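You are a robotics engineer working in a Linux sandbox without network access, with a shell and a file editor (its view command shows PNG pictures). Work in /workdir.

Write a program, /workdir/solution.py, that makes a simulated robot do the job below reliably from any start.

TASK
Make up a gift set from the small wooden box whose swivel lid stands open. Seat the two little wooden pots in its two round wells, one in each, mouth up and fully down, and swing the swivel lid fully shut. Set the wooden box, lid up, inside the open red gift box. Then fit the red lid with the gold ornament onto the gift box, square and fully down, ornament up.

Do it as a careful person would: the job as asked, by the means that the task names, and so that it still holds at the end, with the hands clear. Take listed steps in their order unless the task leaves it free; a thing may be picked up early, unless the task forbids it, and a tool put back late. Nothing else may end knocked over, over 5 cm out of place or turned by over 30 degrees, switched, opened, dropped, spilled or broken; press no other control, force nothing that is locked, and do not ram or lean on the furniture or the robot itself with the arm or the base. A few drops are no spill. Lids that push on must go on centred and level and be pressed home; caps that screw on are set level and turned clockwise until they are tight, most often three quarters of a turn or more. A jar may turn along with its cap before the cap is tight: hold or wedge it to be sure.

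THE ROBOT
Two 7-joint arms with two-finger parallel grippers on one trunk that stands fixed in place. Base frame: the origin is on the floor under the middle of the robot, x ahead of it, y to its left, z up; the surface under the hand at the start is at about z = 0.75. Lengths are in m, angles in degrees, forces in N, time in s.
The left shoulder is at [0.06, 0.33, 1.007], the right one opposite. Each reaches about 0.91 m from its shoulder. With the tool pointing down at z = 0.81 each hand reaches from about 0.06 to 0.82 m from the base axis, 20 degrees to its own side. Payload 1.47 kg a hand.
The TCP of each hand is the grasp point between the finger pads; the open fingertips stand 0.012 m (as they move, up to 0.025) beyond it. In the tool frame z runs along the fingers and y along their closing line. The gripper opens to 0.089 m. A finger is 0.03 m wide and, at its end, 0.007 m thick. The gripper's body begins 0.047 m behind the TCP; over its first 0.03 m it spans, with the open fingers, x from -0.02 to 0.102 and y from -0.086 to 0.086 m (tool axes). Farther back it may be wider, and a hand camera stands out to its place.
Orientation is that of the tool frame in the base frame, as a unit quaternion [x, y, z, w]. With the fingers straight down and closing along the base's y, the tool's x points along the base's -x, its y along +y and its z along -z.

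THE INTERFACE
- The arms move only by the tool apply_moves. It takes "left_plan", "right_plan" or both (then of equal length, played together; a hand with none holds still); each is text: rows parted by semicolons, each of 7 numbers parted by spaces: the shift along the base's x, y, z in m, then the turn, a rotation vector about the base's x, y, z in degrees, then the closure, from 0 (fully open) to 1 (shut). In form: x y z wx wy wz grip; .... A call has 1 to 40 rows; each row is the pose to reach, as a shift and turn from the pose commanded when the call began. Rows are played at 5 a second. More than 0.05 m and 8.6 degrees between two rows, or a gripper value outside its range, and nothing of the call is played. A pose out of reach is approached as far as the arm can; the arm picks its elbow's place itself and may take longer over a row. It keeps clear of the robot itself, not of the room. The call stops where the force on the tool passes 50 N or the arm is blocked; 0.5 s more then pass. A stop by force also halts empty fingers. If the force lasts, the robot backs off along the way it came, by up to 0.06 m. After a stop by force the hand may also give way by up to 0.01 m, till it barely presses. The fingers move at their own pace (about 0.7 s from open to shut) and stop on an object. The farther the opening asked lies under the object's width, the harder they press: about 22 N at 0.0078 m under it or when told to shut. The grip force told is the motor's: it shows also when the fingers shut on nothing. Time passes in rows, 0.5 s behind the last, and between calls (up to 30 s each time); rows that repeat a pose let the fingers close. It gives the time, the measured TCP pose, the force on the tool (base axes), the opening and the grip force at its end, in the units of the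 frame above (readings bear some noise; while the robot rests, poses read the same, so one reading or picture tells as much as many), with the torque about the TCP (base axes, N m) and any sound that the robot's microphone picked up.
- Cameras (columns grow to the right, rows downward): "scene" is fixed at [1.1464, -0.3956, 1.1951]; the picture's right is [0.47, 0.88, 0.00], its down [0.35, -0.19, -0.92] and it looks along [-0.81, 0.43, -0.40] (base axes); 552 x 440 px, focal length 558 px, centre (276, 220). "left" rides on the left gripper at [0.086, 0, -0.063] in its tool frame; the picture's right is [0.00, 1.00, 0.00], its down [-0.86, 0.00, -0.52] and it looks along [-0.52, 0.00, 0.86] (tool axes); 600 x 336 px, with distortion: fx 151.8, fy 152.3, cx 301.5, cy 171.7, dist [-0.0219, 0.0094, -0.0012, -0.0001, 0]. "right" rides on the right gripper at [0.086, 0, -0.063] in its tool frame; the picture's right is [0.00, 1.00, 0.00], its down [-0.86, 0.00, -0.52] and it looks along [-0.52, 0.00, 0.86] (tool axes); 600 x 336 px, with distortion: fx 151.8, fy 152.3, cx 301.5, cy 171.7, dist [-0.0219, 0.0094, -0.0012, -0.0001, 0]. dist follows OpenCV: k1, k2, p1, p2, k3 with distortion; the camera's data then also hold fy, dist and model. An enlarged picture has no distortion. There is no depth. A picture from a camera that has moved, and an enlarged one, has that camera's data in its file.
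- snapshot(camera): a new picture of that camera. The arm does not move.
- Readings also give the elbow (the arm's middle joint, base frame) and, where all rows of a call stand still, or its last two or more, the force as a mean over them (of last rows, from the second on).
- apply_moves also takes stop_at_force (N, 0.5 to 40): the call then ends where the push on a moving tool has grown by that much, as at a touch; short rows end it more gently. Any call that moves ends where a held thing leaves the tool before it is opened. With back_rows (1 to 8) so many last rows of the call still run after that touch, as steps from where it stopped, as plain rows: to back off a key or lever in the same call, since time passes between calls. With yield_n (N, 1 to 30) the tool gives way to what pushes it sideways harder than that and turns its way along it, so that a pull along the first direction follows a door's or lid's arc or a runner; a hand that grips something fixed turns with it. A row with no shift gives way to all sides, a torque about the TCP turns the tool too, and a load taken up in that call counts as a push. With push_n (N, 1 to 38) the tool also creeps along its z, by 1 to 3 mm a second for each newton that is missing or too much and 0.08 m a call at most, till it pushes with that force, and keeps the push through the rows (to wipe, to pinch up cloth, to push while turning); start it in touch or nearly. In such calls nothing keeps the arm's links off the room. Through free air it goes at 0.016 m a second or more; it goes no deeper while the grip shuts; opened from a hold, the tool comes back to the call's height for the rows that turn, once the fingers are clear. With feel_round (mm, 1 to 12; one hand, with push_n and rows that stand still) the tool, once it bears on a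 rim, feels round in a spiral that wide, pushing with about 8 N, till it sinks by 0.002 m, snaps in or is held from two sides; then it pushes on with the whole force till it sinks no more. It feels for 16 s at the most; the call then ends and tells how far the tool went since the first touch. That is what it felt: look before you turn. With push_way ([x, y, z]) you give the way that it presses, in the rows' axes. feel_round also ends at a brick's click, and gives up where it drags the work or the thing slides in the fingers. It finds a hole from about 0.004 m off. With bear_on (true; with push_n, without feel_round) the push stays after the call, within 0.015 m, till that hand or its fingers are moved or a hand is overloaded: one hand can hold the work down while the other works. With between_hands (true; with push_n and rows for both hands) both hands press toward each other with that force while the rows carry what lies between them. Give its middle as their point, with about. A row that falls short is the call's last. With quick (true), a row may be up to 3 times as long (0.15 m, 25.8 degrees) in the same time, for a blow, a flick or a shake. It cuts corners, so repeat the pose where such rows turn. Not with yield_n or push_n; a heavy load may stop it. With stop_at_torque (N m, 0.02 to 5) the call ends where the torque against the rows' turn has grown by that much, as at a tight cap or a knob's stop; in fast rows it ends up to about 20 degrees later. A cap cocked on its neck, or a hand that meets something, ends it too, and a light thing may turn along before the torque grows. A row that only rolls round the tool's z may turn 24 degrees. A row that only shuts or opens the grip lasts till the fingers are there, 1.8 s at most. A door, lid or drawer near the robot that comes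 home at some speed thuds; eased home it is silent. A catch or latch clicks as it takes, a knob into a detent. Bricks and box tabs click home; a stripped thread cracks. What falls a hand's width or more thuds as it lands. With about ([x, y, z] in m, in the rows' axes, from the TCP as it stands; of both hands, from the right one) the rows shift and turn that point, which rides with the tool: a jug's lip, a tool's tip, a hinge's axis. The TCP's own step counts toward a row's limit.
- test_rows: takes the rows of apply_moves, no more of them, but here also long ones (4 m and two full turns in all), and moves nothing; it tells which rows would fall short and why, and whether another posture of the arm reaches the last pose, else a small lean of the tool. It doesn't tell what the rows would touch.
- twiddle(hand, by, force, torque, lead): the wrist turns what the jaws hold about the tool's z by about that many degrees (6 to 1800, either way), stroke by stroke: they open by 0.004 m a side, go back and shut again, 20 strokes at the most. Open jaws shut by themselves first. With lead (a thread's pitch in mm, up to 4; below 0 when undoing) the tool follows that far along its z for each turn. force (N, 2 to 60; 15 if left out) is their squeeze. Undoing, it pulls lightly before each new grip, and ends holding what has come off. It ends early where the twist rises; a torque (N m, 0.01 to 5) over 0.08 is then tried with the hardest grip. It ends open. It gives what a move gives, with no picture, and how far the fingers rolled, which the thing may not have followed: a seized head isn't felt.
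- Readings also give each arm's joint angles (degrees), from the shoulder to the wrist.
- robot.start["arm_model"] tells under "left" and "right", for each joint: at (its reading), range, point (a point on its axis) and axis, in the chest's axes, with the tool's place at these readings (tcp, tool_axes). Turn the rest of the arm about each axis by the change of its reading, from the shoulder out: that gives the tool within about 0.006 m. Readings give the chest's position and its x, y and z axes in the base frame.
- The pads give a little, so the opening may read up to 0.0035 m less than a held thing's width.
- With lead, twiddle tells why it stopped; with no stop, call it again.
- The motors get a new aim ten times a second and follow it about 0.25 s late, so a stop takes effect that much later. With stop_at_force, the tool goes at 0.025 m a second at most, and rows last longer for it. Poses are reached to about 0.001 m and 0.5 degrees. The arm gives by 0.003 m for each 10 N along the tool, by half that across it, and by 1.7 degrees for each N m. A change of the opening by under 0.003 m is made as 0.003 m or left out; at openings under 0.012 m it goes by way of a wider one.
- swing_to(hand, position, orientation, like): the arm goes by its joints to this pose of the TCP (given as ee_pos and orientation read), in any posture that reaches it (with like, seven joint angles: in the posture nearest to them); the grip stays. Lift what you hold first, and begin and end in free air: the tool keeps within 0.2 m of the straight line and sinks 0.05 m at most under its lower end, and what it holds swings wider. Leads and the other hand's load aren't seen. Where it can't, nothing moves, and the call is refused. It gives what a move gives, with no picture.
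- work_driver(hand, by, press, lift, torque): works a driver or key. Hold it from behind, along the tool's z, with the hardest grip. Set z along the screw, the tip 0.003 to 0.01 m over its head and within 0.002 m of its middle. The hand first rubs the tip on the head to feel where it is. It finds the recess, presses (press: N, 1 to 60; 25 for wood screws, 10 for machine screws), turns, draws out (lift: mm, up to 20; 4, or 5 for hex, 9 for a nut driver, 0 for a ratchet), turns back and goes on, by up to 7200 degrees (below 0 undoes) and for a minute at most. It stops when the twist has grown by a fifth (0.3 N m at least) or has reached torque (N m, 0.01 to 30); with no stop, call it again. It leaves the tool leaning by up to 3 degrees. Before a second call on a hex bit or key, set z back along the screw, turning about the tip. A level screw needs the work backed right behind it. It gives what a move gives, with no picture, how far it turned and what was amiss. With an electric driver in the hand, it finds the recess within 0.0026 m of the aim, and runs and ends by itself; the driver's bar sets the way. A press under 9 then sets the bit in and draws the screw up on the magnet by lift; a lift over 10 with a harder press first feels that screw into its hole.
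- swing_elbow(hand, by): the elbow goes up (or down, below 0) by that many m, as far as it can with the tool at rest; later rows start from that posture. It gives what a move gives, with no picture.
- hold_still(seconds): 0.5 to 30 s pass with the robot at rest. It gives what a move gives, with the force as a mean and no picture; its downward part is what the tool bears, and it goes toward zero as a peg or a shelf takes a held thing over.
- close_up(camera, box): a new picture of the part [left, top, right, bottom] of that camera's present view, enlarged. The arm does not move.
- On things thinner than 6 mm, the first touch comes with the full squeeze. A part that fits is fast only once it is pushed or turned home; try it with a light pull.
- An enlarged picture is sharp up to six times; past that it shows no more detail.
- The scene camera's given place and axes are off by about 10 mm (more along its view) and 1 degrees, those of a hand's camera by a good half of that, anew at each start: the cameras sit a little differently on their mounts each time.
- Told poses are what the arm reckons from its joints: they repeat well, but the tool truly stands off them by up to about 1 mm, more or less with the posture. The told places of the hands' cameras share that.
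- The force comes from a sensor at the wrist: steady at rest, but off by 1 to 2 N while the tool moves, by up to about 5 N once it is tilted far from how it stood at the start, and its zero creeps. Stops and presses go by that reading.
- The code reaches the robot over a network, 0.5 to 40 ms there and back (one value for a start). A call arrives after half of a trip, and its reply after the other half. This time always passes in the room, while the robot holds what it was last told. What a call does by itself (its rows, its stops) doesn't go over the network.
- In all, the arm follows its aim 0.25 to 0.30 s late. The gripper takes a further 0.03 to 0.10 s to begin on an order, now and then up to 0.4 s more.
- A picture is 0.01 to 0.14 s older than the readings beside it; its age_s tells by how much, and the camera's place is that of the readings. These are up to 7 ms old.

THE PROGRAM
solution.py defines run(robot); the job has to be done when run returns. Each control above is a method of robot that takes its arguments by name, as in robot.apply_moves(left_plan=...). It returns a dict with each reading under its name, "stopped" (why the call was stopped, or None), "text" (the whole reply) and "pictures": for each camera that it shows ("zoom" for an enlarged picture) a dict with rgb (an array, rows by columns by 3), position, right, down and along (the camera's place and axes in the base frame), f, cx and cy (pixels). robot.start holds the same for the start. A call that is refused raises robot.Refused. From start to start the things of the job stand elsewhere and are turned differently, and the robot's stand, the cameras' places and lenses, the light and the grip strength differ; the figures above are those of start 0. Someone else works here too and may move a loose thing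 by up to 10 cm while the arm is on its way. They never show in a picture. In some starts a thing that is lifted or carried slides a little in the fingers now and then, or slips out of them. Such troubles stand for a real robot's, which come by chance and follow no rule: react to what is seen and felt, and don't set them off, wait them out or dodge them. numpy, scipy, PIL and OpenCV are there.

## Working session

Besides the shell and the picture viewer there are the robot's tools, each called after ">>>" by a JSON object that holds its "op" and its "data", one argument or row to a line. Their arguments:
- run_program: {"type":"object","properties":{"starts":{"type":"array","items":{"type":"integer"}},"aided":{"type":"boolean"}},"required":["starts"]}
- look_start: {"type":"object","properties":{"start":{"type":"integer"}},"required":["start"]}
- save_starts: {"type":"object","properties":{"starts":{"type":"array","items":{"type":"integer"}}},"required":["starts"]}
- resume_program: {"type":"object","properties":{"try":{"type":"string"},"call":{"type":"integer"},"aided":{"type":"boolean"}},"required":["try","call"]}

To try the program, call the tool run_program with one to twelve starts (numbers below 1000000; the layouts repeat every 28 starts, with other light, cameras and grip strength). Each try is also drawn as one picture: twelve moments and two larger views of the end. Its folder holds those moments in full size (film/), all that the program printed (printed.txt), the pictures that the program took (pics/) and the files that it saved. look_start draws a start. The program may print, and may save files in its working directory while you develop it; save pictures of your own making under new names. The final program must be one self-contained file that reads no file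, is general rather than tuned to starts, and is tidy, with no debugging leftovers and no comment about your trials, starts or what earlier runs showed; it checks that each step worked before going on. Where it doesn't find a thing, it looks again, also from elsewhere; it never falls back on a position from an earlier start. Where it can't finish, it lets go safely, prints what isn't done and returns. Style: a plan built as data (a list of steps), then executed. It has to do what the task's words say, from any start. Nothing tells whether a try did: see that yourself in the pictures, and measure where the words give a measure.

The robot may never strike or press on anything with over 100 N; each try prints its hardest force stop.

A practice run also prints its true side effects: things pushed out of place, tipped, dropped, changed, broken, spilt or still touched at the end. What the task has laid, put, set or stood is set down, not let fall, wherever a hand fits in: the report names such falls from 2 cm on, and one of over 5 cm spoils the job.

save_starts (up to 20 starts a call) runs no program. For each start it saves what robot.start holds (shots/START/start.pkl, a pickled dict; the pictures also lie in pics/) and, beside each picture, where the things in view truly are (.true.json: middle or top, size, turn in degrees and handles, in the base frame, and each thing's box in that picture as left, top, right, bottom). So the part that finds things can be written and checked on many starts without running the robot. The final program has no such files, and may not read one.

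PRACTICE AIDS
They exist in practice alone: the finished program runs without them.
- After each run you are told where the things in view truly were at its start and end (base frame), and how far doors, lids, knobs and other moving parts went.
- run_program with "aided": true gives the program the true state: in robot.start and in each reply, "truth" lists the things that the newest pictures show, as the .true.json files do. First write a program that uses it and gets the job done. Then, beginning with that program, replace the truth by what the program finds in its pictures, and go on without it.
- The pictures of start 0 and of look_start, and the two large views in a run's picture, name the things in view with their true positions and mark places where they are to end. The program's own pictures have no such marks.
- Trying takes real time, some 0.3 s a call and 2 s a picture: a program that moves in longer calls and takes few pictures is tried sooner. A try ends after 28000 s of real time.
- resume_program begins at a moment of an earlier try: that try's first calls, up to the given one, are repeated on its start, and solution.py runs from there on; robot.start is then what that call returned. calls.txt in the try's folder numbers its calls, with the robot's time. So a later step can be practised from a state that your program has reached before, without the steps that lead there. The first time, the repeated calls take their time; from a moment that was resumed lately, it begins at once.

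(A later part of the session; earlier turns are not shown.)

View /workdir/dev/m.png

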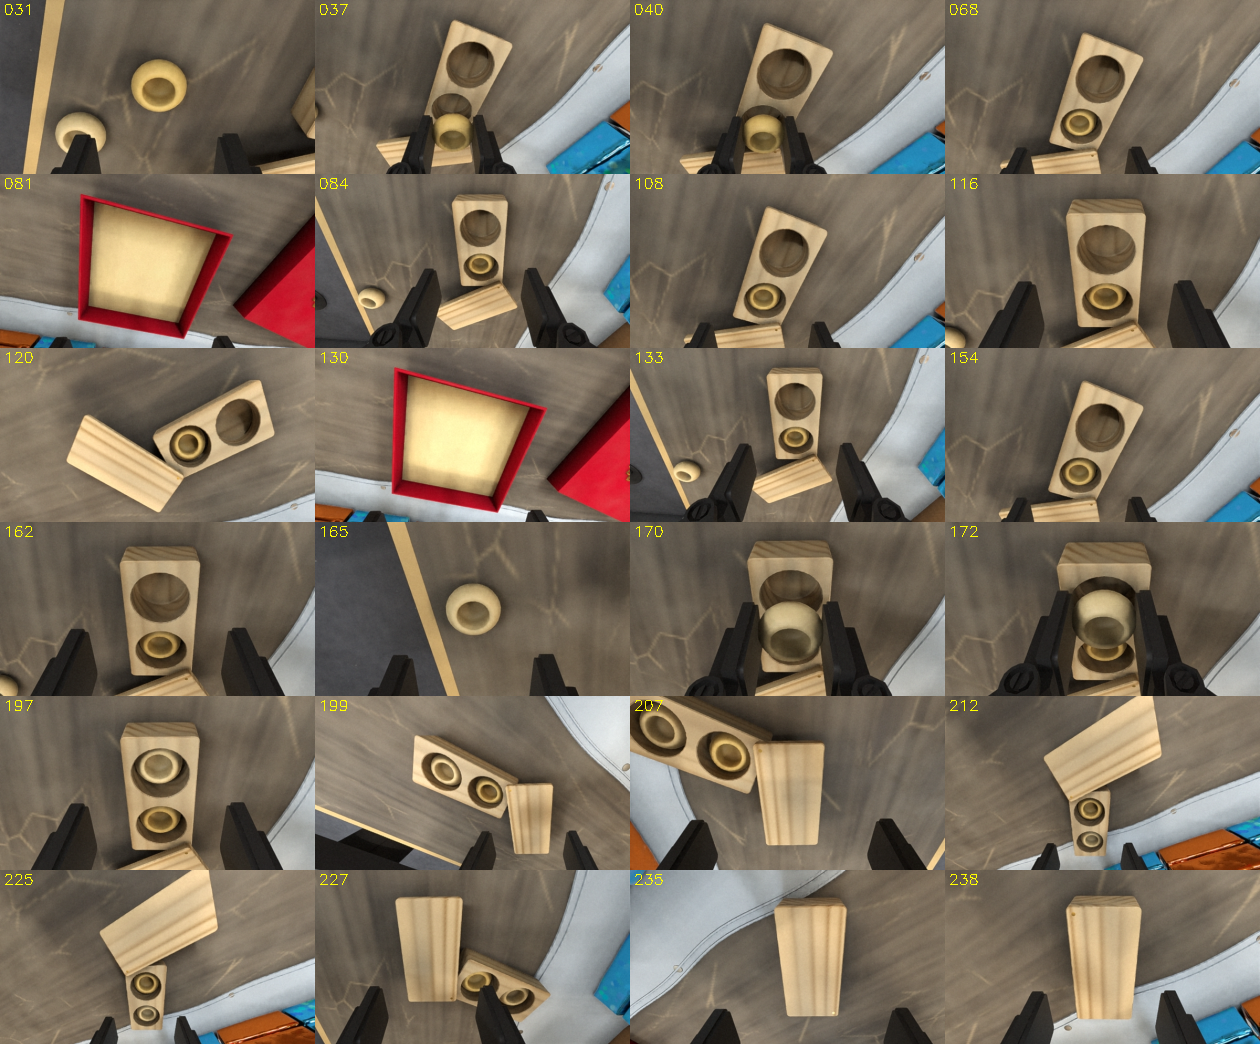

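```bash
cd /workdir && ls && ls dev && wc -l dev/p*.py solution.py && cat dev/build.sh
```

```text
dev
pics
runs
shots
solution.py
start0
L.py
build.sh
ed.py
gift.py
harness.py
lean_eval.py
m.png
m0.png
m18.png
m28.png
m41.png
mock.py
mont.py
mounts.pkl
mv.py
old_p6.txt
p1_head.py
p2_vision.py
p3_search.py
p4_arm.py
p5_bench.py
p6_task.py
p7_plan.py
p9_debug.py
sm.sh
summ.py
t1.py
t10.py
t11.py
t12.py
t13.py
t14.py
t15.py
t2.py
t3.py
t4.py
t5.py
t6.py
t7.py
t8.py
t9.py
tr.sh
x_drop.py
xlib.py
   161 dev/p1_head.py
   340 dev/p2_vision.py
   234 dev/p3_search.py
   188 dev/p4_arm.py
   399 dev/p5_bench.py
   606 dev/p6_task.py
    71 dev/p7_plan.py
    78 dev/p9_debug.py
  1999 solution.py
  4076 total
#!/bin/bash
cd /workdir; cat dev/p[1-8]_*.py > dev/gift.py; cp dev/gift.py solution.py; [ "$1" = debug ] && cat dev/p9_debug.py >> solution.py; python3 -c "exec(open('solution.py').read())"; wc -l solution.py
```

```bash
cd /workdir && sed -n 1,520p solution.py
```

```text
"""Makes up a gift set: two pots into the wooden box, its swivel lid shut, the
wooden box into the red gift box, and the red lid on top.

The hand cameras are calibrated on the gift box, and each thing is located by
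fitting its outline to the edges in a picture just before it is handled.
Lengths are in m, angles in degrees, forces in N.
"""
from collections import Counter, namedtuple
from contextlib import suppress
from functools import lru_cache, partial
from itertools import islice, product

import cv2
import numpy as np
from scipy.spatial.transform import Rotation

# ---------------------------------------------------------------- the things
TABLE = 0.75
STOCK_HEIGHT = 0.17                             # parcels and bins at the back of the table
POT_RADIUS, POT_HEIGHT, POT_BULGE, POT_MOUTH = 0.0166, 0.017, 0.0077, 0.0097
CASE = np.array([0.099, 0.048, 0.026])          # the wooden box without its lid
SWIVEL = np.array([0.099, 0.048, 0.0067])       # its swivel lid
PIN = np.array([-0.0450, -0.0193])              # the lid's pin, from the box's middle
WELLS, WELL_RADIUS, WELL_FLOOR = (-0.0228, 0.0228), 0.019, 0.0025
GIFT = np.array([0.165, 0.157, 0.040])          # the red gift box
GIFT_WALL, GIFT_FLOOR = 0.003, 0.004
COVER = np.array([0.173, 0.165, 0.0383])        # the red lid
COVER_SHEET, KNOB_WIDTH = 0.004, 0.024

# ----------------------------------------------------------------- the robot
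OPENING = 0.0888
SHOULDER = {"left": np.array([0.06, 0.33, 1.007]), "right": np.array([0.06, -0.33, 1.007])}
SIDE = {"left": 1, "right": -1}
ARM_LENGTH, WRIST_BACK, WRIST_UP = 0.645, 0.076, 0.247
UP = np.array([0.0, 0.0, 1.0])


class Trouble(Exception):
    """A step did not go as it should have."""


class NoWay(Trouble):
    """This hand cannot get at a thing, though the other one may."""


# ------------------------------------------------------------------ geometry
def wrap(angle, period=360.0):
    return (angle + period / 2) % period - period / 2


def heading(angle):
    return np.array([np.cos(np.radians(angle)), np.sin(np.radians(angle))])


def about_z(angle):
    c, s = heading(angle)
    return np.array([[c, -s, 0.0], [s, c, 0.0], [0.0, 0.0, 1.0]])


def turn(vector):
    return cv2.Rodrigues(np.radians(np.asarray(vector, float)))[0]


def turn_vector(matrix):
    return Rotation.from_matrix(matrix).as_rotvec(degrees=True)


def yaw_of(axes):
    """The turn about the vertical of a thing or of a downward tool."""
    return np.degrees(np.arctan2(-axes[0, 1], axes[1, 1]))


def downward(yaw, lean=0.0, roll=0.0):
    """Tool axes with the fingers down, closing along y at yaw 0.

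    A lean raises the camera, a roll raises one finger.
    """
    return about_z(yaw) @ turn([roll, 0, 0]) @ turn([0, 180 + lean, 0])


def unit(vectors):
    return vectors / np.maximum(np.linalg.norm(vectors, axis=-1, keepdims=True), 1e-12)


def distance(a, b):
    return float(np.hypot(a[0] - b[0], a[1] - b[1]))


def above(place, height):
    return np.array([place[0], place[1], height])


def circle(count):
    angles = np.arange(count) * 2 * np.pi / count
    return np.stack([np.cos(angles), np.sin(angles), 0 * angles], 1)


def fingertip(width):
    """How far the fingertips stand beyond the TCP: they swing on links."""
    return np.sqrt(0.055 ** 2 - (0.0355 - (OPENING - width) / 2) ** 2) - 0.030


class Block(namedtuple("Block", "centre axes half")):
    """A cuboid."""

    def local(self, points):
        return (points - self.centre) @ self.axes

    def world(self, points):
        return self.centre + np.asarray(points) @ self.axes.T

    def grown(self, by):
        return self._replace(half=self.half + by)

    def gap(self, points):
        """Signed distance of points from the surface."""
        excess = np.abs(self.local(points)) - self.half
        return np.linalg.norm(np.maximum(excess, 0), axis=-1) + np.minimum(excess.max(-1), 0)

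    def hides(self, eye, points):
        start = self.local(eye)
        way = self.local(points) - start + 1e-12
        a, b = (-self.half - start) / way, (self.half - start) / way
        enter, leave = np.minimum(a, b).max(-1), np.maximum(a, b).min(-1)
        return (enter < leave) & (enter < 1) & (leave > 0)

    def skin(self, pitch):
        """Points spread over the surface."""
        ticks = [np.linspace(-1, 1, int(2 * h / pitch) + 2) for h in self.half]
        grid = np.stack(np.meshgrid(*ticks), -1).reshape(-1, 3)
        return self.world(grid[np.abs(grid).max(1) == 1] * self.half)


def hand_blocks(position, axes, width):
    """The gripper as cuboids: pads, fingers and links, then its body and camera."""
    tip, half = fingertip(width), width / 2
    finger = [((-0.015, half, tip - 0.042), (0.015, half + 0.007, tip)),
              ((-0.011, half, tip - 0.065), (0.011, half + 0.017, tip - 0.013)),
              ((-0.018, half, -0.070), (0.018, half + 0.045, tip - 0.055))]
    spans = [np.array(span) * (1, side, 1) for span in finger for side in (1, -1)]
    spans += [np.array([(-0.040, -0.062, -0.160), (0.040, 0.062, -0.052)]),
              np.array([(-0.062, -0.025, -0.150), (-0.040, 0.025, -0.080)]),
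              np.array([(0.070, -0.025, -0.100), (0.112, 0.025, -0.047)])]
    return [Block(position + axes @ s.mean(0), axes, np.abs(s[1] - s[0]) / 2) for s in spans]


@lru_cache(maxsize=None)
def hand_skin(width):
    """Points on the gripper, in its tool frame."""
    blocks = hand_blocks(np.zeros(3), np.eye(3), width)
    return np.vstack([block.skin(0.008 if i < 4 else 0.03) for i, block in enumerate(blocks)])


def skin(blocks, pitch=0.012):
    return np.vstack([block.skin(pitch) for block in blocks])


def clearance(points, blocks):
    return min(block.gap(points).min() for block in blocks)


# ------------------------------------------------------------------ pictures
class View:
    """A picture from a hand camera, with the correction of that camera's mount."""

    def __init__(self, picture, mount, screens=()):
        self.picture, self.mount, self.screens = picture, mount, list(screens)
        self.rgb = cv2.GaussianBlur(np.asarray(picture["rgb"], np.float32), (0, 0), 0.8)
        self.eye, self.axes = self.pose(mount)

    def pose(self, mount):
        axes = np.stack([self.picture[k] for k in ("right", "down", "along")], 1)
        return self.picture["position"] + axes @ mount[:3], axes @ turn(mount[3:])

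    def project(self, points, mount=None):
        eye, axes = (self.eye, self.axes) if mount is None else self.pose(mount)
        lens, seen = self.picture, (points - eye) @ axes
        depth = np.maximum(seen[..., 2], 1e-3)
        x, y = seen[..., 0] / depth, seen[..., 1] / depth
        if "dist" in lens:
            k1, k2, p1, p2, k3 = lens["dist"]
            r = np.minimum(x * x + y * y, 9.0)
            gain = 1 + r * (k1 + r * (k2 + r * k3))
            x, y = (x * gain + 2 * p1 * x * y + p2 * (r + 2 * x * x),
                    y * gain + p1 * (r + 2 * y * y) + 2 * p2 * x * y)
        return np.stack([lens["cx"] + lens["f"] * x,
                         lens["cy"] + lens.get("fy", lens["f"]) * y], -1) - 0.5

    def scale(self, points):
        """Pixels to a metre at these points."""
        return self.picture["f"] / np.maximum((points - self.eye) @ self.axes[:, 2], 0.02)

    def shows(self, points, screens=()):
        pixels = self.project(points)
        shown = np.all((pixels > 2) & (pixels < np.array(self.rgb.shape[1::-1]) - 3), -1)
        for block in [*self.screens, *screens]:
            shown &= ~block.hides(self.eye, points)
        return shown

    def sample(self, pixels):
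        where = np.clip(pixels, -1, 2000).astype(np.float32).reshape(len(pixels), -1, 2)
        colours = cv2.remap(self.rgb, where, None, cv2.INTER_LINEAR,
                            borderMode=cv2.BORDER_REPLICATE)
        return colours.reshape(*pixels.shape[:-1], 3)

    def colours(self, points, screens=()):
        """The colours at those of the points that are in sight."""
        return self.sample(self.project(points))[self.shows(points, screens)]


def is_red(rgb):
    return (rgb[..., 0] > 2.2 * rgb[..., 1] + 12) & (rgb[..., 2] > 0.7 * rgb[..., 1] - 4)


def is_blue(rgb):
    return rgb[..., 2] > 1.7 * rgb[..., 0] + 25


# Colour mixes in which a thing is brighter than what lies round it.
WOOD_TONES = np.array([[0.5, 0.5, 0.0], [0.0, 1.5, -1.5]])
RED_TONES = np.array([[1.0, -1.0, 0.0]])


# -------------------------------------------------------------------- shapes
# Points on a thing's edges, each edge's direction, the way from its bright side
# to its dark one, and how much it counts (0 where it cannot be seen).
Outline = namedtuple("Outline", "points along outward weight")
FAINT = 0.03


def joined(*outlines):
    return Outline(*(np.concatenate(part) for part in zip(*outlines)))


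def screened(outline, block, eye):
    return outline._replace(weight=outline.weight * ~block.hides(eye, outline.points))


def _cube_edges():
    rows = []
    for axis, count in ((0, 36), (1, 24), (2, 4)):
        along, one, other = np.roll(np.eye(3), -axis, 0)
        for a, b, t in product((1, -1), (1, -1), np.linspace(-1, 1, count + 2)[1:-1]):
            rows.append((a * one + b * other + t * along, along, a * one, b * other))
    return np.array(rows).transpose(1, 0, 2)


CUBE_EDGES = _cube_edges()
ON_TOP = CUBE_EDGES[0, :, 2] == 1


def block_outline(block, eye, screen=None):
    """The silhouette of a cuboid; its lower edges lie in shade and are faint."""
    spots, along, one, other = CUBE_EDGES
    sight = block.local(eye) - spots * block.half
    shown = ((sight * one).sum(1) > 0) != ((sight * other).sum(1) > 0)
    points = block.world(spots * block.half)
    if screen is not None:
        shown &= ~screen.hides(eye, eye + 2 * (points - eye))
    return Outline(points, along @ block.axes.T, (one + other) @ block.axes.T,
                   shown * np.where(ON_TOP, 1.0, FAINT))


def top_outline(block):
    spots, along, one, other = CUBE_EDGES[:, ON_TOP]
    return Outline(block.world(spots * block.half), along @ block.axes.T,
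                   ((one + other) * (1, 1, 0)) @ block.axes.T, np.ones(len(spots)))


def hole_outline(centre, radius, count, axes=np.eye(3)):
    ring = circle(count) @ axes.T
    return Outline(centre + radius * ring, np.cross(axes[:, 2], ring), -ring, np.ones(count))


def top_edges(size):
    """Points and outward normals round the top of a cuboid of that size."""
    spots, _, one, other = CUBE_EDGES
    return (spots * size / 2)[ON_TOP, :2], (one + other)[ON_TOP, :2]


class Pot:
    """A pot's silhouette; its pose is x, y and z of its middle, and its mouth's yaw and tilt."""
    tones, slack, steps = WOOD_TONES, 0.0006, np.array([1e-3] * 3 + [4.0] * 2)

    @staticmethod
    def standing(place, foot, yaw=0.0, tilt=0.0):
        height = POT_RADIUS if tilt == 90 else POT_HEIGHT / 2
        return np.array([*place[:2], foot + height, yaw, tilt])

    @staticmethod
    def foot(pose):
        return pose[2] - Pot.standing(pose, 0.0, *pose[3:])[2]

    @staticmethod
    def flipped(pose):
        return np.array([*pose[:3], pose[3] + 180, 180 - pose[4]])

    @staticmethod
    def axes(pose):
        return about_z(pose[3]) @ turn([0, pose[4], 0])

    @staticmethod
    def blocks(pose):
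        half = np.array([0.94 * POT_RADIUS, 0.42 * POT_RADIUS, POT_HEIGHT / 2])
        return [Block(pose[:3], Pot.axes(pose) @ about_z(yaw), half) for yaw in (0, 45, 90, 135)]

    @staticmethod
    def outline(pose, eye):
        sight, axes = unit(pose[:3] - eye), Pot.axes(pose)
        across = unit(np.cross(sight, [1.0, 0.0, 0.01]))
        ring = circle(48) @ np.stack([across, np.cross(sight, across), sight])
        normal = unit(ring - sight * 0.9 * POT_RADIUS / np.linalg.norm(pose[:3] - eye)) @ axes
        bulge = np.array([POT_BULGE, POT_BULGE, POT_HEIGHT / 2])
        points = (POT_RADIUS - POT_BULGE) * unit(normal * (1, 1, 0)) + bulge * unit(normal * bulge)
        return Outline(pose[:3] + points @ axes.T, np.cross(sight, ring), ring, np.ones(48))


class Mouth(Pot):
    """The mouth of a pot."""

    @staticmethod
    def outline(pose, eye):
        axes = Pot.axes(pose)
        edge = hole_outline(pose[:3] + axes[:, 2] * (POT_HEIGHT / 2 - 0.0005), POT_MOUTH, 32, axes)
        return edge._replace(weight=edge.weight * (unit(eye - pose[:3]) @ axes[:, 2] > 0.25))


class WholePot(Pot):
    """A pot with its mouth, against any background."""
    tones = np.vstack([WOOD_TONES, -WOOD_TONES])

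    @staticmethod
    def outline(pose, eye):
        return joined(Pot.outline(pose, eye), Mouth.outline(pose, eye))


class Case:
    """The wooden box; its pose is x, y and z of its foot, its yaw and the lid's angle."""
    tones, slack, steps = WOOD_TONES, 0.0006, np.array([1e-3] * 3 + [1.0] * 2)

    @staticmethod
    def pin(pose):
        return pose[:2] + about_z(pose[3])[:2, :2] @ PIN

    @staticmethod
    def under_lid(place, foot, yaw, angle):
        """The pose in which the lid, open by that angle, has this place and yaw."""
        arms = (about_z(yaw) - about_z(yaw - angle))[:2, :2] @ PIN
        return np.array([*(place[:2] + arms), foot, yaw - angle, angle])

    @staticmethod
    def well(pose, index):
        return np.array([*(pose[:2] + WELLS[index] * heading(pose[3])), pose[2] + CASE[2]])

    @staticmethod
    def wells(pose):
        return [hole_outline(Case.well(pose, index), WELL_RADIUS, 40) for index in (0, 1)]

    @staticmethod
    def blocks(pose):
        lid_axes = about_z(pose[3] + pose[4])
        lid_centre = [*(Case.pin(pose) - lid_axes[:2, :2] @ PIN), pose[2] + CASE[2] + SWIVEL[2] / 2]
        return [Block(pose[:3] + UP * CASE[2] / 2, about_z(pose[3]), CASE / 2),
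                Block(np.array(lid_centre), lid_axes, SWIVEL / 2)]

    @staticmethod
    def outline(pose, eye):
        body, lid = Case.blocks(pose)
        wells = screened(joined(*Case.wells(pose)), lid.grown(0.001), eye)
        return joined(block_outline(body, eye, lid.grown(-0.0002)),
                      block_outline(lid, eye, body.grown(-0.0002)), wells)


class BoxedCase(Case):
    """The wooden box in the gift box: only its top stands out, bluer than the lining."""
    tones, slack = np.array([[0.0, 0.0, 1.0]]), 0.001

    @staticmethod
    def outline(pose, eye):
        body, lid = Case.blocks(pose)
        below = joined(top_outline(body), *Case.wells(pose))
        return joined(top_outline(lid), screened(below, lid.grown(0.003), eye))


class Gift:
    """The gift box; its pose is x, y and z of its top, its yaw and its tilts about x and y."""
    size, tones, slack, steps = GIFT, RED_TONES, 0.0012, np.array([1e-3] * 3 + [0.5] * 3)

    @classmethod
    def blocks(cls, pose):
        axes = turn([pose[4], pose[5], 0]) @ about_z(pose[3])
        return [Block(pose[:3] - axes[:, 2] * cls.size[2] / 2, axes, cls.size / 2)]

    @classmethod
    def outline(cls, pose, eye):
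        """The silhouette less its foot in the shade, and the near rim's inner edge."""
        edge = block_outline(cls.blocks(pose)[0], eye)
        near = (ON_TOP & (edge.weight == 0))[:, None]
        inward = -edge.outward * (1, 1, 0)
        return Outline(edge.points + near * GIFT_WALL * inward + np.outer(~ON_TOP, UP * 0.003),
                       edge.along, np.where(near, inward, edge.outward),
                       np.maximum(edge.weight, FAINT * ON_TOP))


class Cover(Gift):
    """The red lid, by the edges of its top."""
    size, slack = COVER, 0.0006

    @classmethod
    def outline(cls, pose, eye):
        return top_outline(cls.blocks(pose)[0])


class LeaningCase(Cover):
    """The shut wooden box where it has slipped onto the gift box's rim, by its lid's edges."""
    size, slack = CASE + UP * SWIVEL[2], 0.001
    # Sloping away from the light, the lid may be darker than what lies round it.
    tones = np.vstack([WOOD_TONES, BoxedCase.tones, -WOOD_TONES[:1], -BoxedCase.tones])


NAMES = {Pot: "pot", Case: "wooden box", Gift: "gift box", Cover: "red lid"}


# ------------------------------------------------------------------- fitting
# share: of the edge points in sight, those that the picture bears out; count: their number.
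# Of the faint ones, no more than half are expected and counted.
Fit = namedtuple("Fit", "pose share count mount")
Match = namedtuple("Match", "index pixels normals weight faint sought")


def match_edges(view, shape, pose, reach, screens):
    """Seeks each edge point of the shape across its edge, up to reach away."""
    edge = shape.outline(pose, view.eye)
    index = np.flatnonzero((edge.weight > 0) & view.shows(edge.points, screens))
    if not len(index):
        return Match(index, np.zeros((0, 2)), np.zeros((0, 2)), np.zeros(0), index, np.zeros(2))
    faint = (edge.weight[index] < 1).astype(int)
    points = edge.points[index]
    pixels = view.project(points)
    along = unit(view.project(points + 1e-4 * edge.along[index]) - pixels)
    normals = along[:, ::-1] * (1, -1)
    outward = view.project(points + 1e-4 * edge.outward[index]) - pixels
    normals *= np.sign((normals * outward).sum(1, keepdims=True))
    span = np.maximum(reach * view.scale(points), 2.5)[:, None]
    offsets = np.arange(-np.ceil(span.max()) - 2, np.ceil(span.max()) + 3)
    line = pixels[:, None] + offsets[:, None] * normals[:, None]
    tone = sum(view.sample(line + k * along[:, None]) for k in (-1.5, 0, 1.5)) / 3 @ shape.tones.T
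    fall, offsets = (tone[:, :-2] - tone[:, 2:]).max(2) / 2, offsets[2:-2]
    before, here, after = fall[:, :-2], fall[:, 1:-1], fall[:, 2:]
    peak = (here >= before) & (here > after) & (here > 2.0) & (np.abs(offsets) <= span)
    merit = peak * np.sqrt(np.abs(here)) * np.exp(-0.7 * (offsets / span) ** 2)
    best = np.arange(len(index)), merit.argmax(1)
    bend = np.minimum(before[best] - 2 * here[best] + after[best], -1e-6)
    shift = offsets[best[1]] + 0.5 * (before[best] - after[best]) / bend
    found = peak[best]
    return Match(index[found], (pixels + shift[:, None] * normals)[found], normals[found],
                 (edge.weight[index] * np.minimum(here[best] / 10, 1))[found],
                 faint[found], np.bincount(faint, minlength=2))


def fit(views, shape, pose, free, reach=0.004, screens=(), pinned=(0, 0, 0), calibrate=False):
    """Fits the free parts of a pose, and on demand the camera's mount, to the pictures.

    The thing is not shifted along the pinned direction.
    """
    size = len(pose)
    state = np.concatenate([pose, views[0].mount])
    free = [*free, *(range(size, size + 6) if calibrate else ())]
    steps = np.diag([*shape.steps, *[1e-3] * 3, *[0.2] * 3])[free]
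    steps[:, :3] -= np.outer(steps[:, :3] @ pinned, pinned)

    def misses(state):
        return np.concatenate([
            ((view.project(shape.outline(state[:size], view.eye).points[m.index], state[size:])
              - m.pixels) * m.normals).sum(1) for view, m in zip(views, matches)])

    for span in np.geomspace(reach, 0.0012, 3 + int(reach / 0.003)):
        for view in views:
            view.eye, view.axes = view.pose(state[size:])
        matches = [match_edges(view, shape, state[:size], span, screens) for view in views]
        weight = np.concatenate([m.weight for m in matches])
        if len(weight) < 8:
            return Fit(np.array(pose), 0.0, 0, views[0].mount)
        scale = np.mean([view.scale(state[:3]) for view in views])
        miss = misses(state)
        slope = np.stack([(misses(state + 0.1 * step) - miss) / 0.1 for step in steps], 1)
        change = np.zeros(len(free))
        for spread in np.geomspace(0.6, 0.2, 6) * max(span * scale, 3.0):
            trust = weight / (1 + ((miss + slope @ change) / spread) ** 2) ** 2
            change = -np.linalg.solve((slope.T * trust) @ slope + 0.01 * np.eye(len(free)),
                                      (slope.T * trust) @ miss)
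        state = state + change @ steps
    scales = np.concatenate([view.scale(shape.outline(state[:size], view.eye).points[m.index])
                             for view, m in zip(views, matches)])
    close = np.abs(misses(state)) < np.maximum(0.9, shape.slack * np.maximum(scales, scale))
    borne_out = np.bincount(np.concatenate([m.faint for m in matches])[close], minlength=2)
    expected = sum(m.sought for m in matches) * (1, 0.5)
    count = np.minimum(borne_out, expected).sum()
    return Fit(state[:size], count / expected.sum(), count, state[size:])


# ----------------------------------------------------------------- searching
WORK_AREA = np.array([[0.28, -0.40], [0.86, 0.62]])
BASE_FRAME = Block(np.zeros(3), np.eye(3), np.zeros(3))


def around(place, radius):
    return np.array([place[:2] - radius, place[:2] + radius])


def plan_view(view, area, height, pitch, frame=BASE_FRAME):
    """A grid at one height in a frame, the colours seen there and which of them are in sight."""
    x, y = np.meshgrid(*(np.arange(lo, hi, pitch) for lo, hi in area.T), indexing="ij")
    grid = frame.world(np.stack([x, y, np.full_like(x, height)], -1))
    return grid, view.sample(view.project(grid)), view.shows(grid)


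def sweep(view, area, height, tones, edges, yaws, count, pitch=0.002, frame=BASE_FRAME):
    """The places and yaws at which a flat outline best lies on the picture's edges."""
    grid, rgb, shown = plan_view(view, area, height, pitch, frame)
```

```bash
cd /workdir && sed -n 520,930p solution.py
```

```text
    grid, rgb, shown = plan_view(view, area, height, pitch, frame)
    tone = cv2.GaussianBlur(rgb @ tones.sum(0).astype(np.float32), (0, 0), 0.7)
    fall = -np.array(np.gradient(tone))
    fall *= shown / (np.hypot(*fall) + 8)
    half = int(np.linalg.norm(edges[0], axis=1).max() / pitch) + 2
    best, best_yaw = np.full(tone.shape, -1.0), np.zeros(tone.shape)
    for yaw in yaws:
        points, normals = (part @ about_z(yaw)[:2, :2].T for part in edges)
        kernel = np.zeros((2 * half + 1, 2 * half + 1, 2), np.float32)
        np.add.at(kernel, tuple(np.round(points / pitch).astype(int).T + half), normals)
        score = sum(cv2.filter2D(fall[i], -1, kernel[..., i], borderType=cv2.BORDER_CONSTANT)
                    for i in (0, 1)) / len(points)
        best_yaw[score > best] = yaw
        best = np.maximum(best, score)
    peaks = []
    while len(peaks) < count and best.max() > 0.1:
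        cell = np.unravel_index(best.argmax(), best.shape)
        peaks.append((grid[cell], best_yaw[cell]))
        best[np.linalg.norm(grid - grid[cell], axis=-1) < 5 * pitch] = -1
    return peaks


def glance(view, shape, pose):
    """A quick measure of how well an outline lies on the picture's edges."""
    edge = shape.outline(pose, view.eye)
    inner, outer = (view.sample(view.project(edge.points + by * edge.outward * (1, 1, 0)))
                    for by in (-0.003, 0.003))
    fall = (inner - outer) @ shape.tones.sum(0)
    return float((edge.weight * fall / (np.abs(fall) + 20)).sum())


def merit(found):
    return found.count * found.share ** 2


def red_share(view, points, screens=()):
    colours = view.colours(points, screens)
    return is_red(colours).mean() if len(colours) > 3 else np.nan


def looks_wooden(view, points, screens=()):
    colours = view.colours(points, screens)
    if len(colours) < 4:
        return False
    red, green, blue = np.median(colours, 0)
    return green > 60 and 0.85 * green < red < 1.45 * green and blue < 1.02 * green


def fit_red(view, shape, guess, reaches, screens=(), quarters=(0, 90), pinned=(0, 0, 0)):
    """The gift box or the red lid near a guess, or None; off the table it may be tilted."""
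    free = [0, 1, 3] if guess[2] == TABLE + shape.size[2] else range(6)
    found = max((fit([view], shape, guess + (0, 0, 0, quarter, 0, 0), free, reach, screens, pinned)
                 for quarter, reach in product(quarters, reaches)), key=merit)
    return found if found.share > 0.8 and found.count >= 24 else None


def has_right_top(view, shape, pose, screens):
    """Tells the pale inside of the gift box from the red top of its lid."""
    block = shape.blocks(pose)[0]
    if shape is Cover:
        rings = np.vstack([circle(24) * 0.7, circle(24) * 0.9])
        return red_share(view, block.world((rings + UP) * block.half), screens) > 0.95
    face = np.array(list(product(np.linspace(-0.9, 0.9, 9), np.linspace(-0.9, 0.9, 9), [1])))
    return red_share(view, block.world(face * block.half), screens) < 0.78


def search_red(view, shape, area, screens=(), lifts=(0.0,)):
    peaks = [peak for lift in lifts
             for peak in sweep(view, area, TABLE + shape.size[2] + lift, RED_TONES,
                               top_edges(shape.size), range(0, 180, 3), 8, pitch=0.004)]
    fits = [fit_red(view, shape, np.array([*place, yaw, 0, 0]), [0.010], screens)
            for place, yaw in peaks]
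    fits = [found for found in fits if found and has_right_top(view, shape, found.pose, screens)]
    return max(fits, key=merit, default=None)


def case_shape(foot):
    return Case if foot == TABLE else BoxedCase


def shut_or_ajar(view, found, screens, free):
    """The lid alone looks much like the shut box, which may yet peep out at either end."""
    foot, lid = found.pose[2], Case.blocks(found.pose)[1]
    shape, guesses, odds = case_shape(foot), [found.pose], 0.97
    for half in (0, 180):
        poses = [Case.under_lid(lid.centre, foot, yaw_of(lid.axes) + half, angle)
                 for angle in range(5, 136, 3)]
        guesses += [*poses[:5:2], max(poses[6:], key=partial(glance, view, shape))]
    ajar = max((fit([view], shape, pose, free, 0.005, screens) for pose in guesses), key=merit)
    if shape is BoxedCase:
        # Edges of the lining may pass for the box, so here ajar has to fit clearly better.
        shut = Case.under_lid(lid.centre, foot, yaw_of(lid.axes), 0)
        found, odds = fit([view], shape, shut, (0, 1, 3), 0.003, screens), 1.08
    is_ajar = ajar.pose[4] > 3 and ajar.share > 0.9 and merit(ajar) > odds * merit(found)
    return ajar if is_ajar else found


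def fit_case(view, guess, reach, screens=(), free=(0, 1, 3, 4)):
    """The wooden box near a guess, or None."""
    shape = case_shape(guess[2])
    found = fit([view], shape, guess, free, reach, screens)
    if found.share > 0.55 and found.pose[4] < (20 if shape is BoxedCase else 5):
        found = shut_or_ajar(view, found, screens, free)
    body, lid = Case.blocks(found.pose)
    ledges = np.array(list(product((-0.9, 0, 0.9), (-0.8, 0.8), [1])))
    tops = np.vstack([lid.world((circle(16) * 0.7 + UP) * lid.half),
                      body.world(ledges * body.half)])
    good = found.share > 0.66 and found.count >= 60 and -5 < found.pose[4] < 140
    return found if good and (found.count > 130 or looks_wooden(view, tops, screens)) else None


def search_case(view, area, screens=(), foot=TABLE):
    shape, ring = case_shape(foot), circle(40)[:, :2]
    points, normals = top_edges(CASE)
    body = (np.vstack([points, *(ring * WELL_RADIUS + (x, 0) for x in WELLS)]),
            np.vstack([normals, -ring, -ring]))
    yaws, angles, guesses = range(0, 180, 5), range(0, 136, 3), []
    for place, yaw in sweep(view, area, foot + CASE[2], shape.tones, body, yaws, 3):
        guesses.append([np.array([*place[:2], foot, yaw + half, angle])
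                        for half, angle in product((0, 180), angles)])
    for place, yaw in sweep(view, area, foot + CASE[2] + SWIVEL[2], shape.tones,
                            top_edges(SWIVEL), yaws, 3):
        guesses.append([Case.under_lid(place, foot, yaw + half, angle)
                        for half, angle in product((0, 180), angles)])
    # Each group begins with the lid shut, which leaves too little of the box to judge at a glance.
    fits = [fit_case(view, guess, 0.006, screens) for group in guesses
            for guess in (group[0], max(group, key=partial(glance, view, shape)))]
    return max(filter(None, fits), key=merit, default=None)


def search_leaning_case(views, walls):
    """The shut wooden box on one of these walls, level or sloping to either side, or None."""
    def rests_on_rim(pose):
        return (pose[2] > TABLE + GIFT[2] + 0.003
                and abs(clearance(skin(walls, 0.004), LeaningCase.blocks(pose))) < 0.005)

    screens, fits = [wall.grown(0.002) for wall in walls], []
    for wall, slope in product(walls, (-33, -25, 0, 25, 33)):
        tilt = slope * wall.axes[:, wall.half.argmax()]
        ramp = wall._replace(centre=wall.world(UP * wall.half), axes=turn(tilt))
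        facing = max(views, key=lambda view: unit(ramp.local(view.eye))[2])
        peaks = sweep(facing, around(np.zeros(2), 0.13), LeaningCase.size[2], WOOD_TONES[:1],
                      top_edges(SWIVEL), range(0, 180, 5), 2, frame=ramp)
        guesses = [np.array([*place, yaw, *tilt[:2]]) for place, yaw in peaks]
        fits += [fit(views, LeaningCase, guess, range(6), 0.010, screens) for guess in guesses]
    return max((found for found in fits
                if found.share > 0.72 and found.count > 150 and rests_on_rim(found.pose)),
               key=merit, default=None)


def shows_mouth(view, pot, screens=()):
    """Whether the pot is dark where this pose has its mouth."""
    inside, rim = (pot[:3] + (circle(16) * k * POT_MOUTH + UP * POT_HEIGHT / 2) @ Pot.axes(pot).T
                   for k in (0.7, 1.2))
    if pot[4] == 90:
        # On edge the bottom lies in shade too, but only the mouth has a sharp rim.
        inside, rim = (view.sample(view.project(points)).sum(1) for points in (inside, rim))
        return np.mean(inside < 0.69 * rim) > 0.15
    body = pot[:3] + 0.75 * (Pot.outline(pot, view.eye).points - pot[:3])
    inside, body = (view.colours(points, screens).sum(1) for points in (inside, body))
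    return min(len(inside), len(body)) > 4 and np.median(inside) < 0.87 * np.percentile(body, 80)


def fit_pot(view, place, foot, reach, screens=(), doubt=0.0):
    """A pot that stands near a place, whichever way up, or None; doubt admits poorer fits."""
    shape = Pot if foot < TABLE + 0.001 else WholePot
    for yaw, tilt in [(0, 0), *product(range(0, 360, 72), [90])]:
        found = fit([view], shape, Pot.standing(place, foot, yaw, tilt),
                    [0, 1, 3] if tilt == 90 else [0, 1], reach, screens)
        pot = found.pose
        body = pot[:3] + 0.75 * (Pot.outline(pot, view.eye).points - pot[:3])
        share, count = (0.85 - doubt, 30) if tilt else (0.7 - doubt, 14)
        if found.share > share and found.count >= count and looks_wooden(view, body, screens):
            if Pot.axes(pot)[:, 2] @ (view.eye - pot[:3]) < 0:
                pot = Pot.flipped(pot)
            return found._replace(pose=pot if shows_mouth(view, pot, screens) else Pot.flipped(pot))
    return None


def search_pots(view, area, screens=(), foot=TABLE, doubt=0.0):
    ring = circle(48)[:, :2]
    belly, mouth = (ring * POT_RADIUS, ring), (ring * POT_MOUTH, -ring)
    on_edge = ring * (0.010, POT_RADIUS), ring
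    peaks = (sweep(view, area, foot + POT_HEIGHT / 2, WOOD_TONES, belly, [0], 10)
             + sweep(view, area, foot + POT_RADIUS, WOOD_TONES, on_edge, range(0, 180, 45), 4)
             + sweep(view, area, foot + POT_HEIGHT, WOOD_TONES, mouth, [0], 6))
    fits = [fit_pot(view, place, foot, 0.005, screens, doubt) for place, _ in peaks]
    return sorted(filter(None, fits), key=merit, reverse=True)


def is_seated(view, case, index):
    """Whether a pot shows its mouth level, just as high as on the floor of this well."""
    well = Case.well(case, index)
    for nudge in [np.zeros(3), *0.002 * circle(4)]:
        found = fit([view], Mouth, Pot.standing(well + nudge, case[2] + WELL_FLOOR), [0, 1], 0.003)
        top = found.pose[:3] + UP * POT_HEIGHT / 2
        inside, rim = (view.colours(top + circle(24) * POT_MOUTH * k).sum(1) for k in (0.75, 1.2))
        if (found.share > 0.7 and distance(top, well) < WELL_RADIUS - POT_RADIUS + 0.0015
                and min(len(inside), len(rim)) > 4 and np.median(inside) < 0.9 * np.median(rim)):
            return True
    return False


def table_limits(views):
    """The x of the table's pale front edge and of the foot of the stacked parcels."""
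    area, pitch = np.array([[0.28, -0.45], [0.95, 0.25]]), 0.002
    plans = [plan_view(view, area, TABLE, pitch) for view in views]
    rgb, shown = (np.concatenate([plan[i] for plan in plans], 1) for i in (1, 2))
    x = plans[0][0][:, 0, 0]
    tone = rgb @ WOOD_TONES.sum(0)
    rise = np.clip(tone[3:] - tone[:-3], 0, 80) * shown[3:] * shown[:-3]
    blue = (is_blue(rgb) & shown).sum(1) > 0.04 / pitch
    front = x[1 + rise[x[3:] < 0.6].sum(1).argmax()]
    return front, x[blue & (x > front + 0.2)].min(initial=WORK_AREA[1, 0]) - 0.004


# ------------------------------------------------------------------ the arms
# What a hand holds: its name, its width between the pads, its cuboids in the tool frame.
Load = namedtuple("Load", "name width blocks")


class Arm:
    """One arm with its gripper and camera."""

    def __init__(self, robot, name):
        self.robot, self.name, self.side = robot, name, SIDE[name]
        self.mount, self.calibrated = np.zeros(6), False
        self.opening, self.parked, self.pressing = OPENING, False, False
        self.load = self.taken_from = None
        self.read(robot.start)
        self.aim, self.aim_axes = self.position, self.axes

    def read(self, reply):
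        self.position = np.array(reply[self.name + "_ee_pos"])
        self.axes = Rotation.from_quat(reply[self.name + "_orientation"]).as_matrix()
        self.width = reply[self.name + "_width"]
        self.joints = reply[self.name + "_joint angles"]

    @property
    def yaw(self):
        return yaw_of(self.aim_axes)

    def bearing(self, place):
        way = place[:2] - SHOULDER[self.name][:2]
        return np.degrees(np.arctan2(way[1], way[0]))

    def wrist(self, place, yaw):
        """The last joint's angle from 0 to 360, with the elbow up and the fingers down."""
        return (self.side * (yaw - self.bearing(place))) % 360

    def spare_reach(self, place):
        rise = place[2] + WRIST_UP - SHOULDER[self.name][2]
        return (np.sqrt(ARM_LENGTH ** 2 - rise ** 2) + WRIST_BACK
                - distance(place, SHOULDER[self.name]))

    def within_reach(self, place, spare=0.0):
        """The place, or the nearest one as high that the hand reaches."""
        short = min(self.spare_reach(place) - spare, 0)
        return above(place[:2] + short * heading(self.bearing(place)), place[2])

    def reaches(self, place, yaw, lean=0.0, roll=0.0):
        if lean or roll:
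            place = place - WRIST_UP * (downward(yaw, lean, roll)[:, 2] + UP)
        return self.spare_reach(place) > 0 and 20 <= self.wrist(place, yaw) <= 340

    def play(self, poses, **options):
        """Plays tool poses as rows; tells whether they all ran without a stop."""
        pressed, self.pressing, self.parked = self.pressing, "push_n" in options, False
        for first in range(0, len(poses), 24):
            part = poses[first:first + 24]
            rows = [[*(position - self.aim), *turn_vector(axes @ self.aim_axes.T),
                     1 - self.opening / OPENING] for position, axes in part]
            plan = "; ".join(" ".join(f"{value:.5f}" for value in row) for row in rows)
            reply = self.robot.apply_moves(**{self.name + "_plan": plan}, **options)
            self.read(reply)
            # The arm scatters round its commanded pose, which is tracked by averaging.
            miss, twist = self.position - part[-1][0], turn_vector(self.axes @ part[-1][1].T)
            short = np.linalg.norm(miss) > 0.008 or np.linalg.norm(twist) > 3
            gain = 1.0 if short or reply["stopped"] or np.linalg.norm(miss) > 0.0013 else 0.3
            self.aim, self.aim_axes = part[-1][0] + gain * miss, turn(gain * twist) @ part[-1][1]
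            self.check_load(settle=bool(reply["stopped"]))
            if reply["stopped"]:
                return False
            if short and not (pressed or self.pressing):
                raise Trouble(f"the {self.name} hand fell short of its aim")
            self.pressing = self.pressing or (bool(options) and np.linalg.norm(miss) > 0.003)
        return True

    def check_load(self, settle):
        if self.load and settle:
            self.read(self.robot.hold_still(seconds=0.5))
        if self.load and self.width < self.load.width - 0.005:
            name, self.load = self.load.name, None
            raise Trouble(f"the {name} slipped out of the fingers")

    def line(self, position, axes, step):
        shift = position - self.aim
        twist = np.zeros(3) if axes is None else turn_vector(axes @ self.aim_axes.T)
        count = int(max(np.linalg.norm(shift) / step, np.linalg.norm(twist) / 6)) + 1
        return [(self.aim + t * shift, turn(t * twist) @ self.aim_axes)
                for t in np.arange(1, count + 1) / count]

    def follow(self, poses):
        if not self.play(poses):
            raise Trouble(f"the {self.name} hand was stopped on its way")

    def move(self, position, axes=None, step=0.02):
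        self.follow(self.line(position, axes, step))

    def feel(self, position, axes=None, step=0.004, force=4):
        """Moves gently towards a pose; tells whether a touch ended the move."""
        return not self.play(self.line(position, axes, step), stop_at_force=force)

    def rise(self, height):
        if self.aim[2] < height - 0.003:
            self.move(self.within_reach(above(self.aim, height)), step=0.012 if self.load else 0.02)

    def set_opening(self, opening):
        if opening != self.opening:
            self.opening = opening
            self.play([(self.aim, self.aim_axes)] * 2)

    def pinch(self, name, width):
        self.set_opening(width - 0.010)
        if abs(self.width - width) > 0.003:
            self.set_opening(min(max(self.width, width) + 0.010, OPENING))
            raise Trouble(f"the fingers did not close on the {name}")

    def pick_up(self, name, width, blocks):
        self.pinch(name, width)
        self.hold(name, width, blocks)
        self.taken_from = blocks[0].centre
        height = max(self.carry_height(), self.aim[2] + 0.008)
        self.move(self.within_reach(above(self.aim, height)), downward(self.yaw), step=0.012)

    def hold(self, name, width, blocks):
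        """Notes how a thing sits in the hand."""
        self.load = Load(name, width, [
            Block((b.centre - self.position) @ self.axes, self.axes.T @ b.axes, b.half)
            for b in blocks])

    def holds(self, name):
        return bool(self.load) and self.load.name == name

    def held(self):
        return [Block(self.position + self.axes @ b.centre, self.axes @ b.axes, b.half)
                for b in (self.load.blocks if self.load else [])]

    def carry_height(self):
        """The TCP's height at which the load clears the things, even if it sags in the fingers."""
        sag = 0.007 if self.holds(NAMES[Pot]) else 0.024
        return TABLE + GIFT[2] + sag + skin(self.load.blocks, 1.0)[:, 2].max()

    def pose_for(self, block):
        """The tool pose that brings the first cuboid of the load onto this one."""
        axes = block.axes @ self.load.blocks[0].axes.T
        return block.centre - axes @ self.load.blocks[0].centre, axes

    def release(self, by=0.010):
        width, self.load = self.width, None
        self.set_opening(width + 0.0015)
        self.set_opening(width + by)

    def swing(self, place, wrist):
        """Goes by the joints to a high place, or as near as it reaches, with the elbow up."""
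        for _ in range(4):
            with suppress(Trouble):  # At a joint's limit the hand rises only a part of the way.
                self.rise(HIGH)
        place, bearing = self.within_reach(place, 0.03), self.bearing(place)
        axes = downward(bearing + self.side * wrist)
        self.parked = False
        self.read(self.robot.swing_to(
            hand=self.name, position=place.tolist(),
            orientation=Rotation.from_matrix(axes).as_quat().tolist(),
            like=[float(-self.side * bearing), 15, 0, 100, 0, 60, float(wrist - 180)]))
        self.aim, self.aim_axes = self.position, self.axes

    def park(self):
        if not self.parked:
            self.swing((0.33, 0.52 * self.side, 1.02), 60)
            self.parked = True

    def view(self, picture):
        fingers = hand_blocks(self.position, self.axes, self.width)[:6]
        margin = 0.0015 if self.calibrated else 0.006
        return View(picture, self.mount, [block.grown(margin) for block in fingers])

    def snapshot(self):
        return self.view(self.robot.snapshot(camera=self.name)["pictures"][self.name])

    def close_up(self, blocks, margin):
        """An enlarged picture that takes in these cuboids."""
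        lens = self.robot.start["pictures"][self.name]
        began = Rotation.from_quat(self.robot.start[self.name + "_orientation"]).as_matrix()
        corners = (skin([block.grown(margin) for block in blocks], 1.0) - self.position) @ self.axes
        pixels = View(lens, self.mount).project(
            self.robot.start[self.name + "_ee_pos"] + corners @ began.T)
        size = np.array(lens["rgb"].shape[1::-1])
        low = np.clip(pixels.min(0), 0, size - 60)
        high = np.clip(pixels.max(0), low + 60, size)
        reply = self.robot.close_up(camera=self.name, box=[int(v) for v in (*low, *high)])
        return self.view(reply["pictures"]["zoom"])


# ----------------------------------------------------------------- the bench
# Heights of the TCP at which the hand, or the hand with the red lid, clears the things,
# and at which it may swing by its joints.
CRUISE, COVER_CRUISE, HIGH = TABLE + 0.095, TABLE + 0.128, TABLE + 0.17


class Bench:
```

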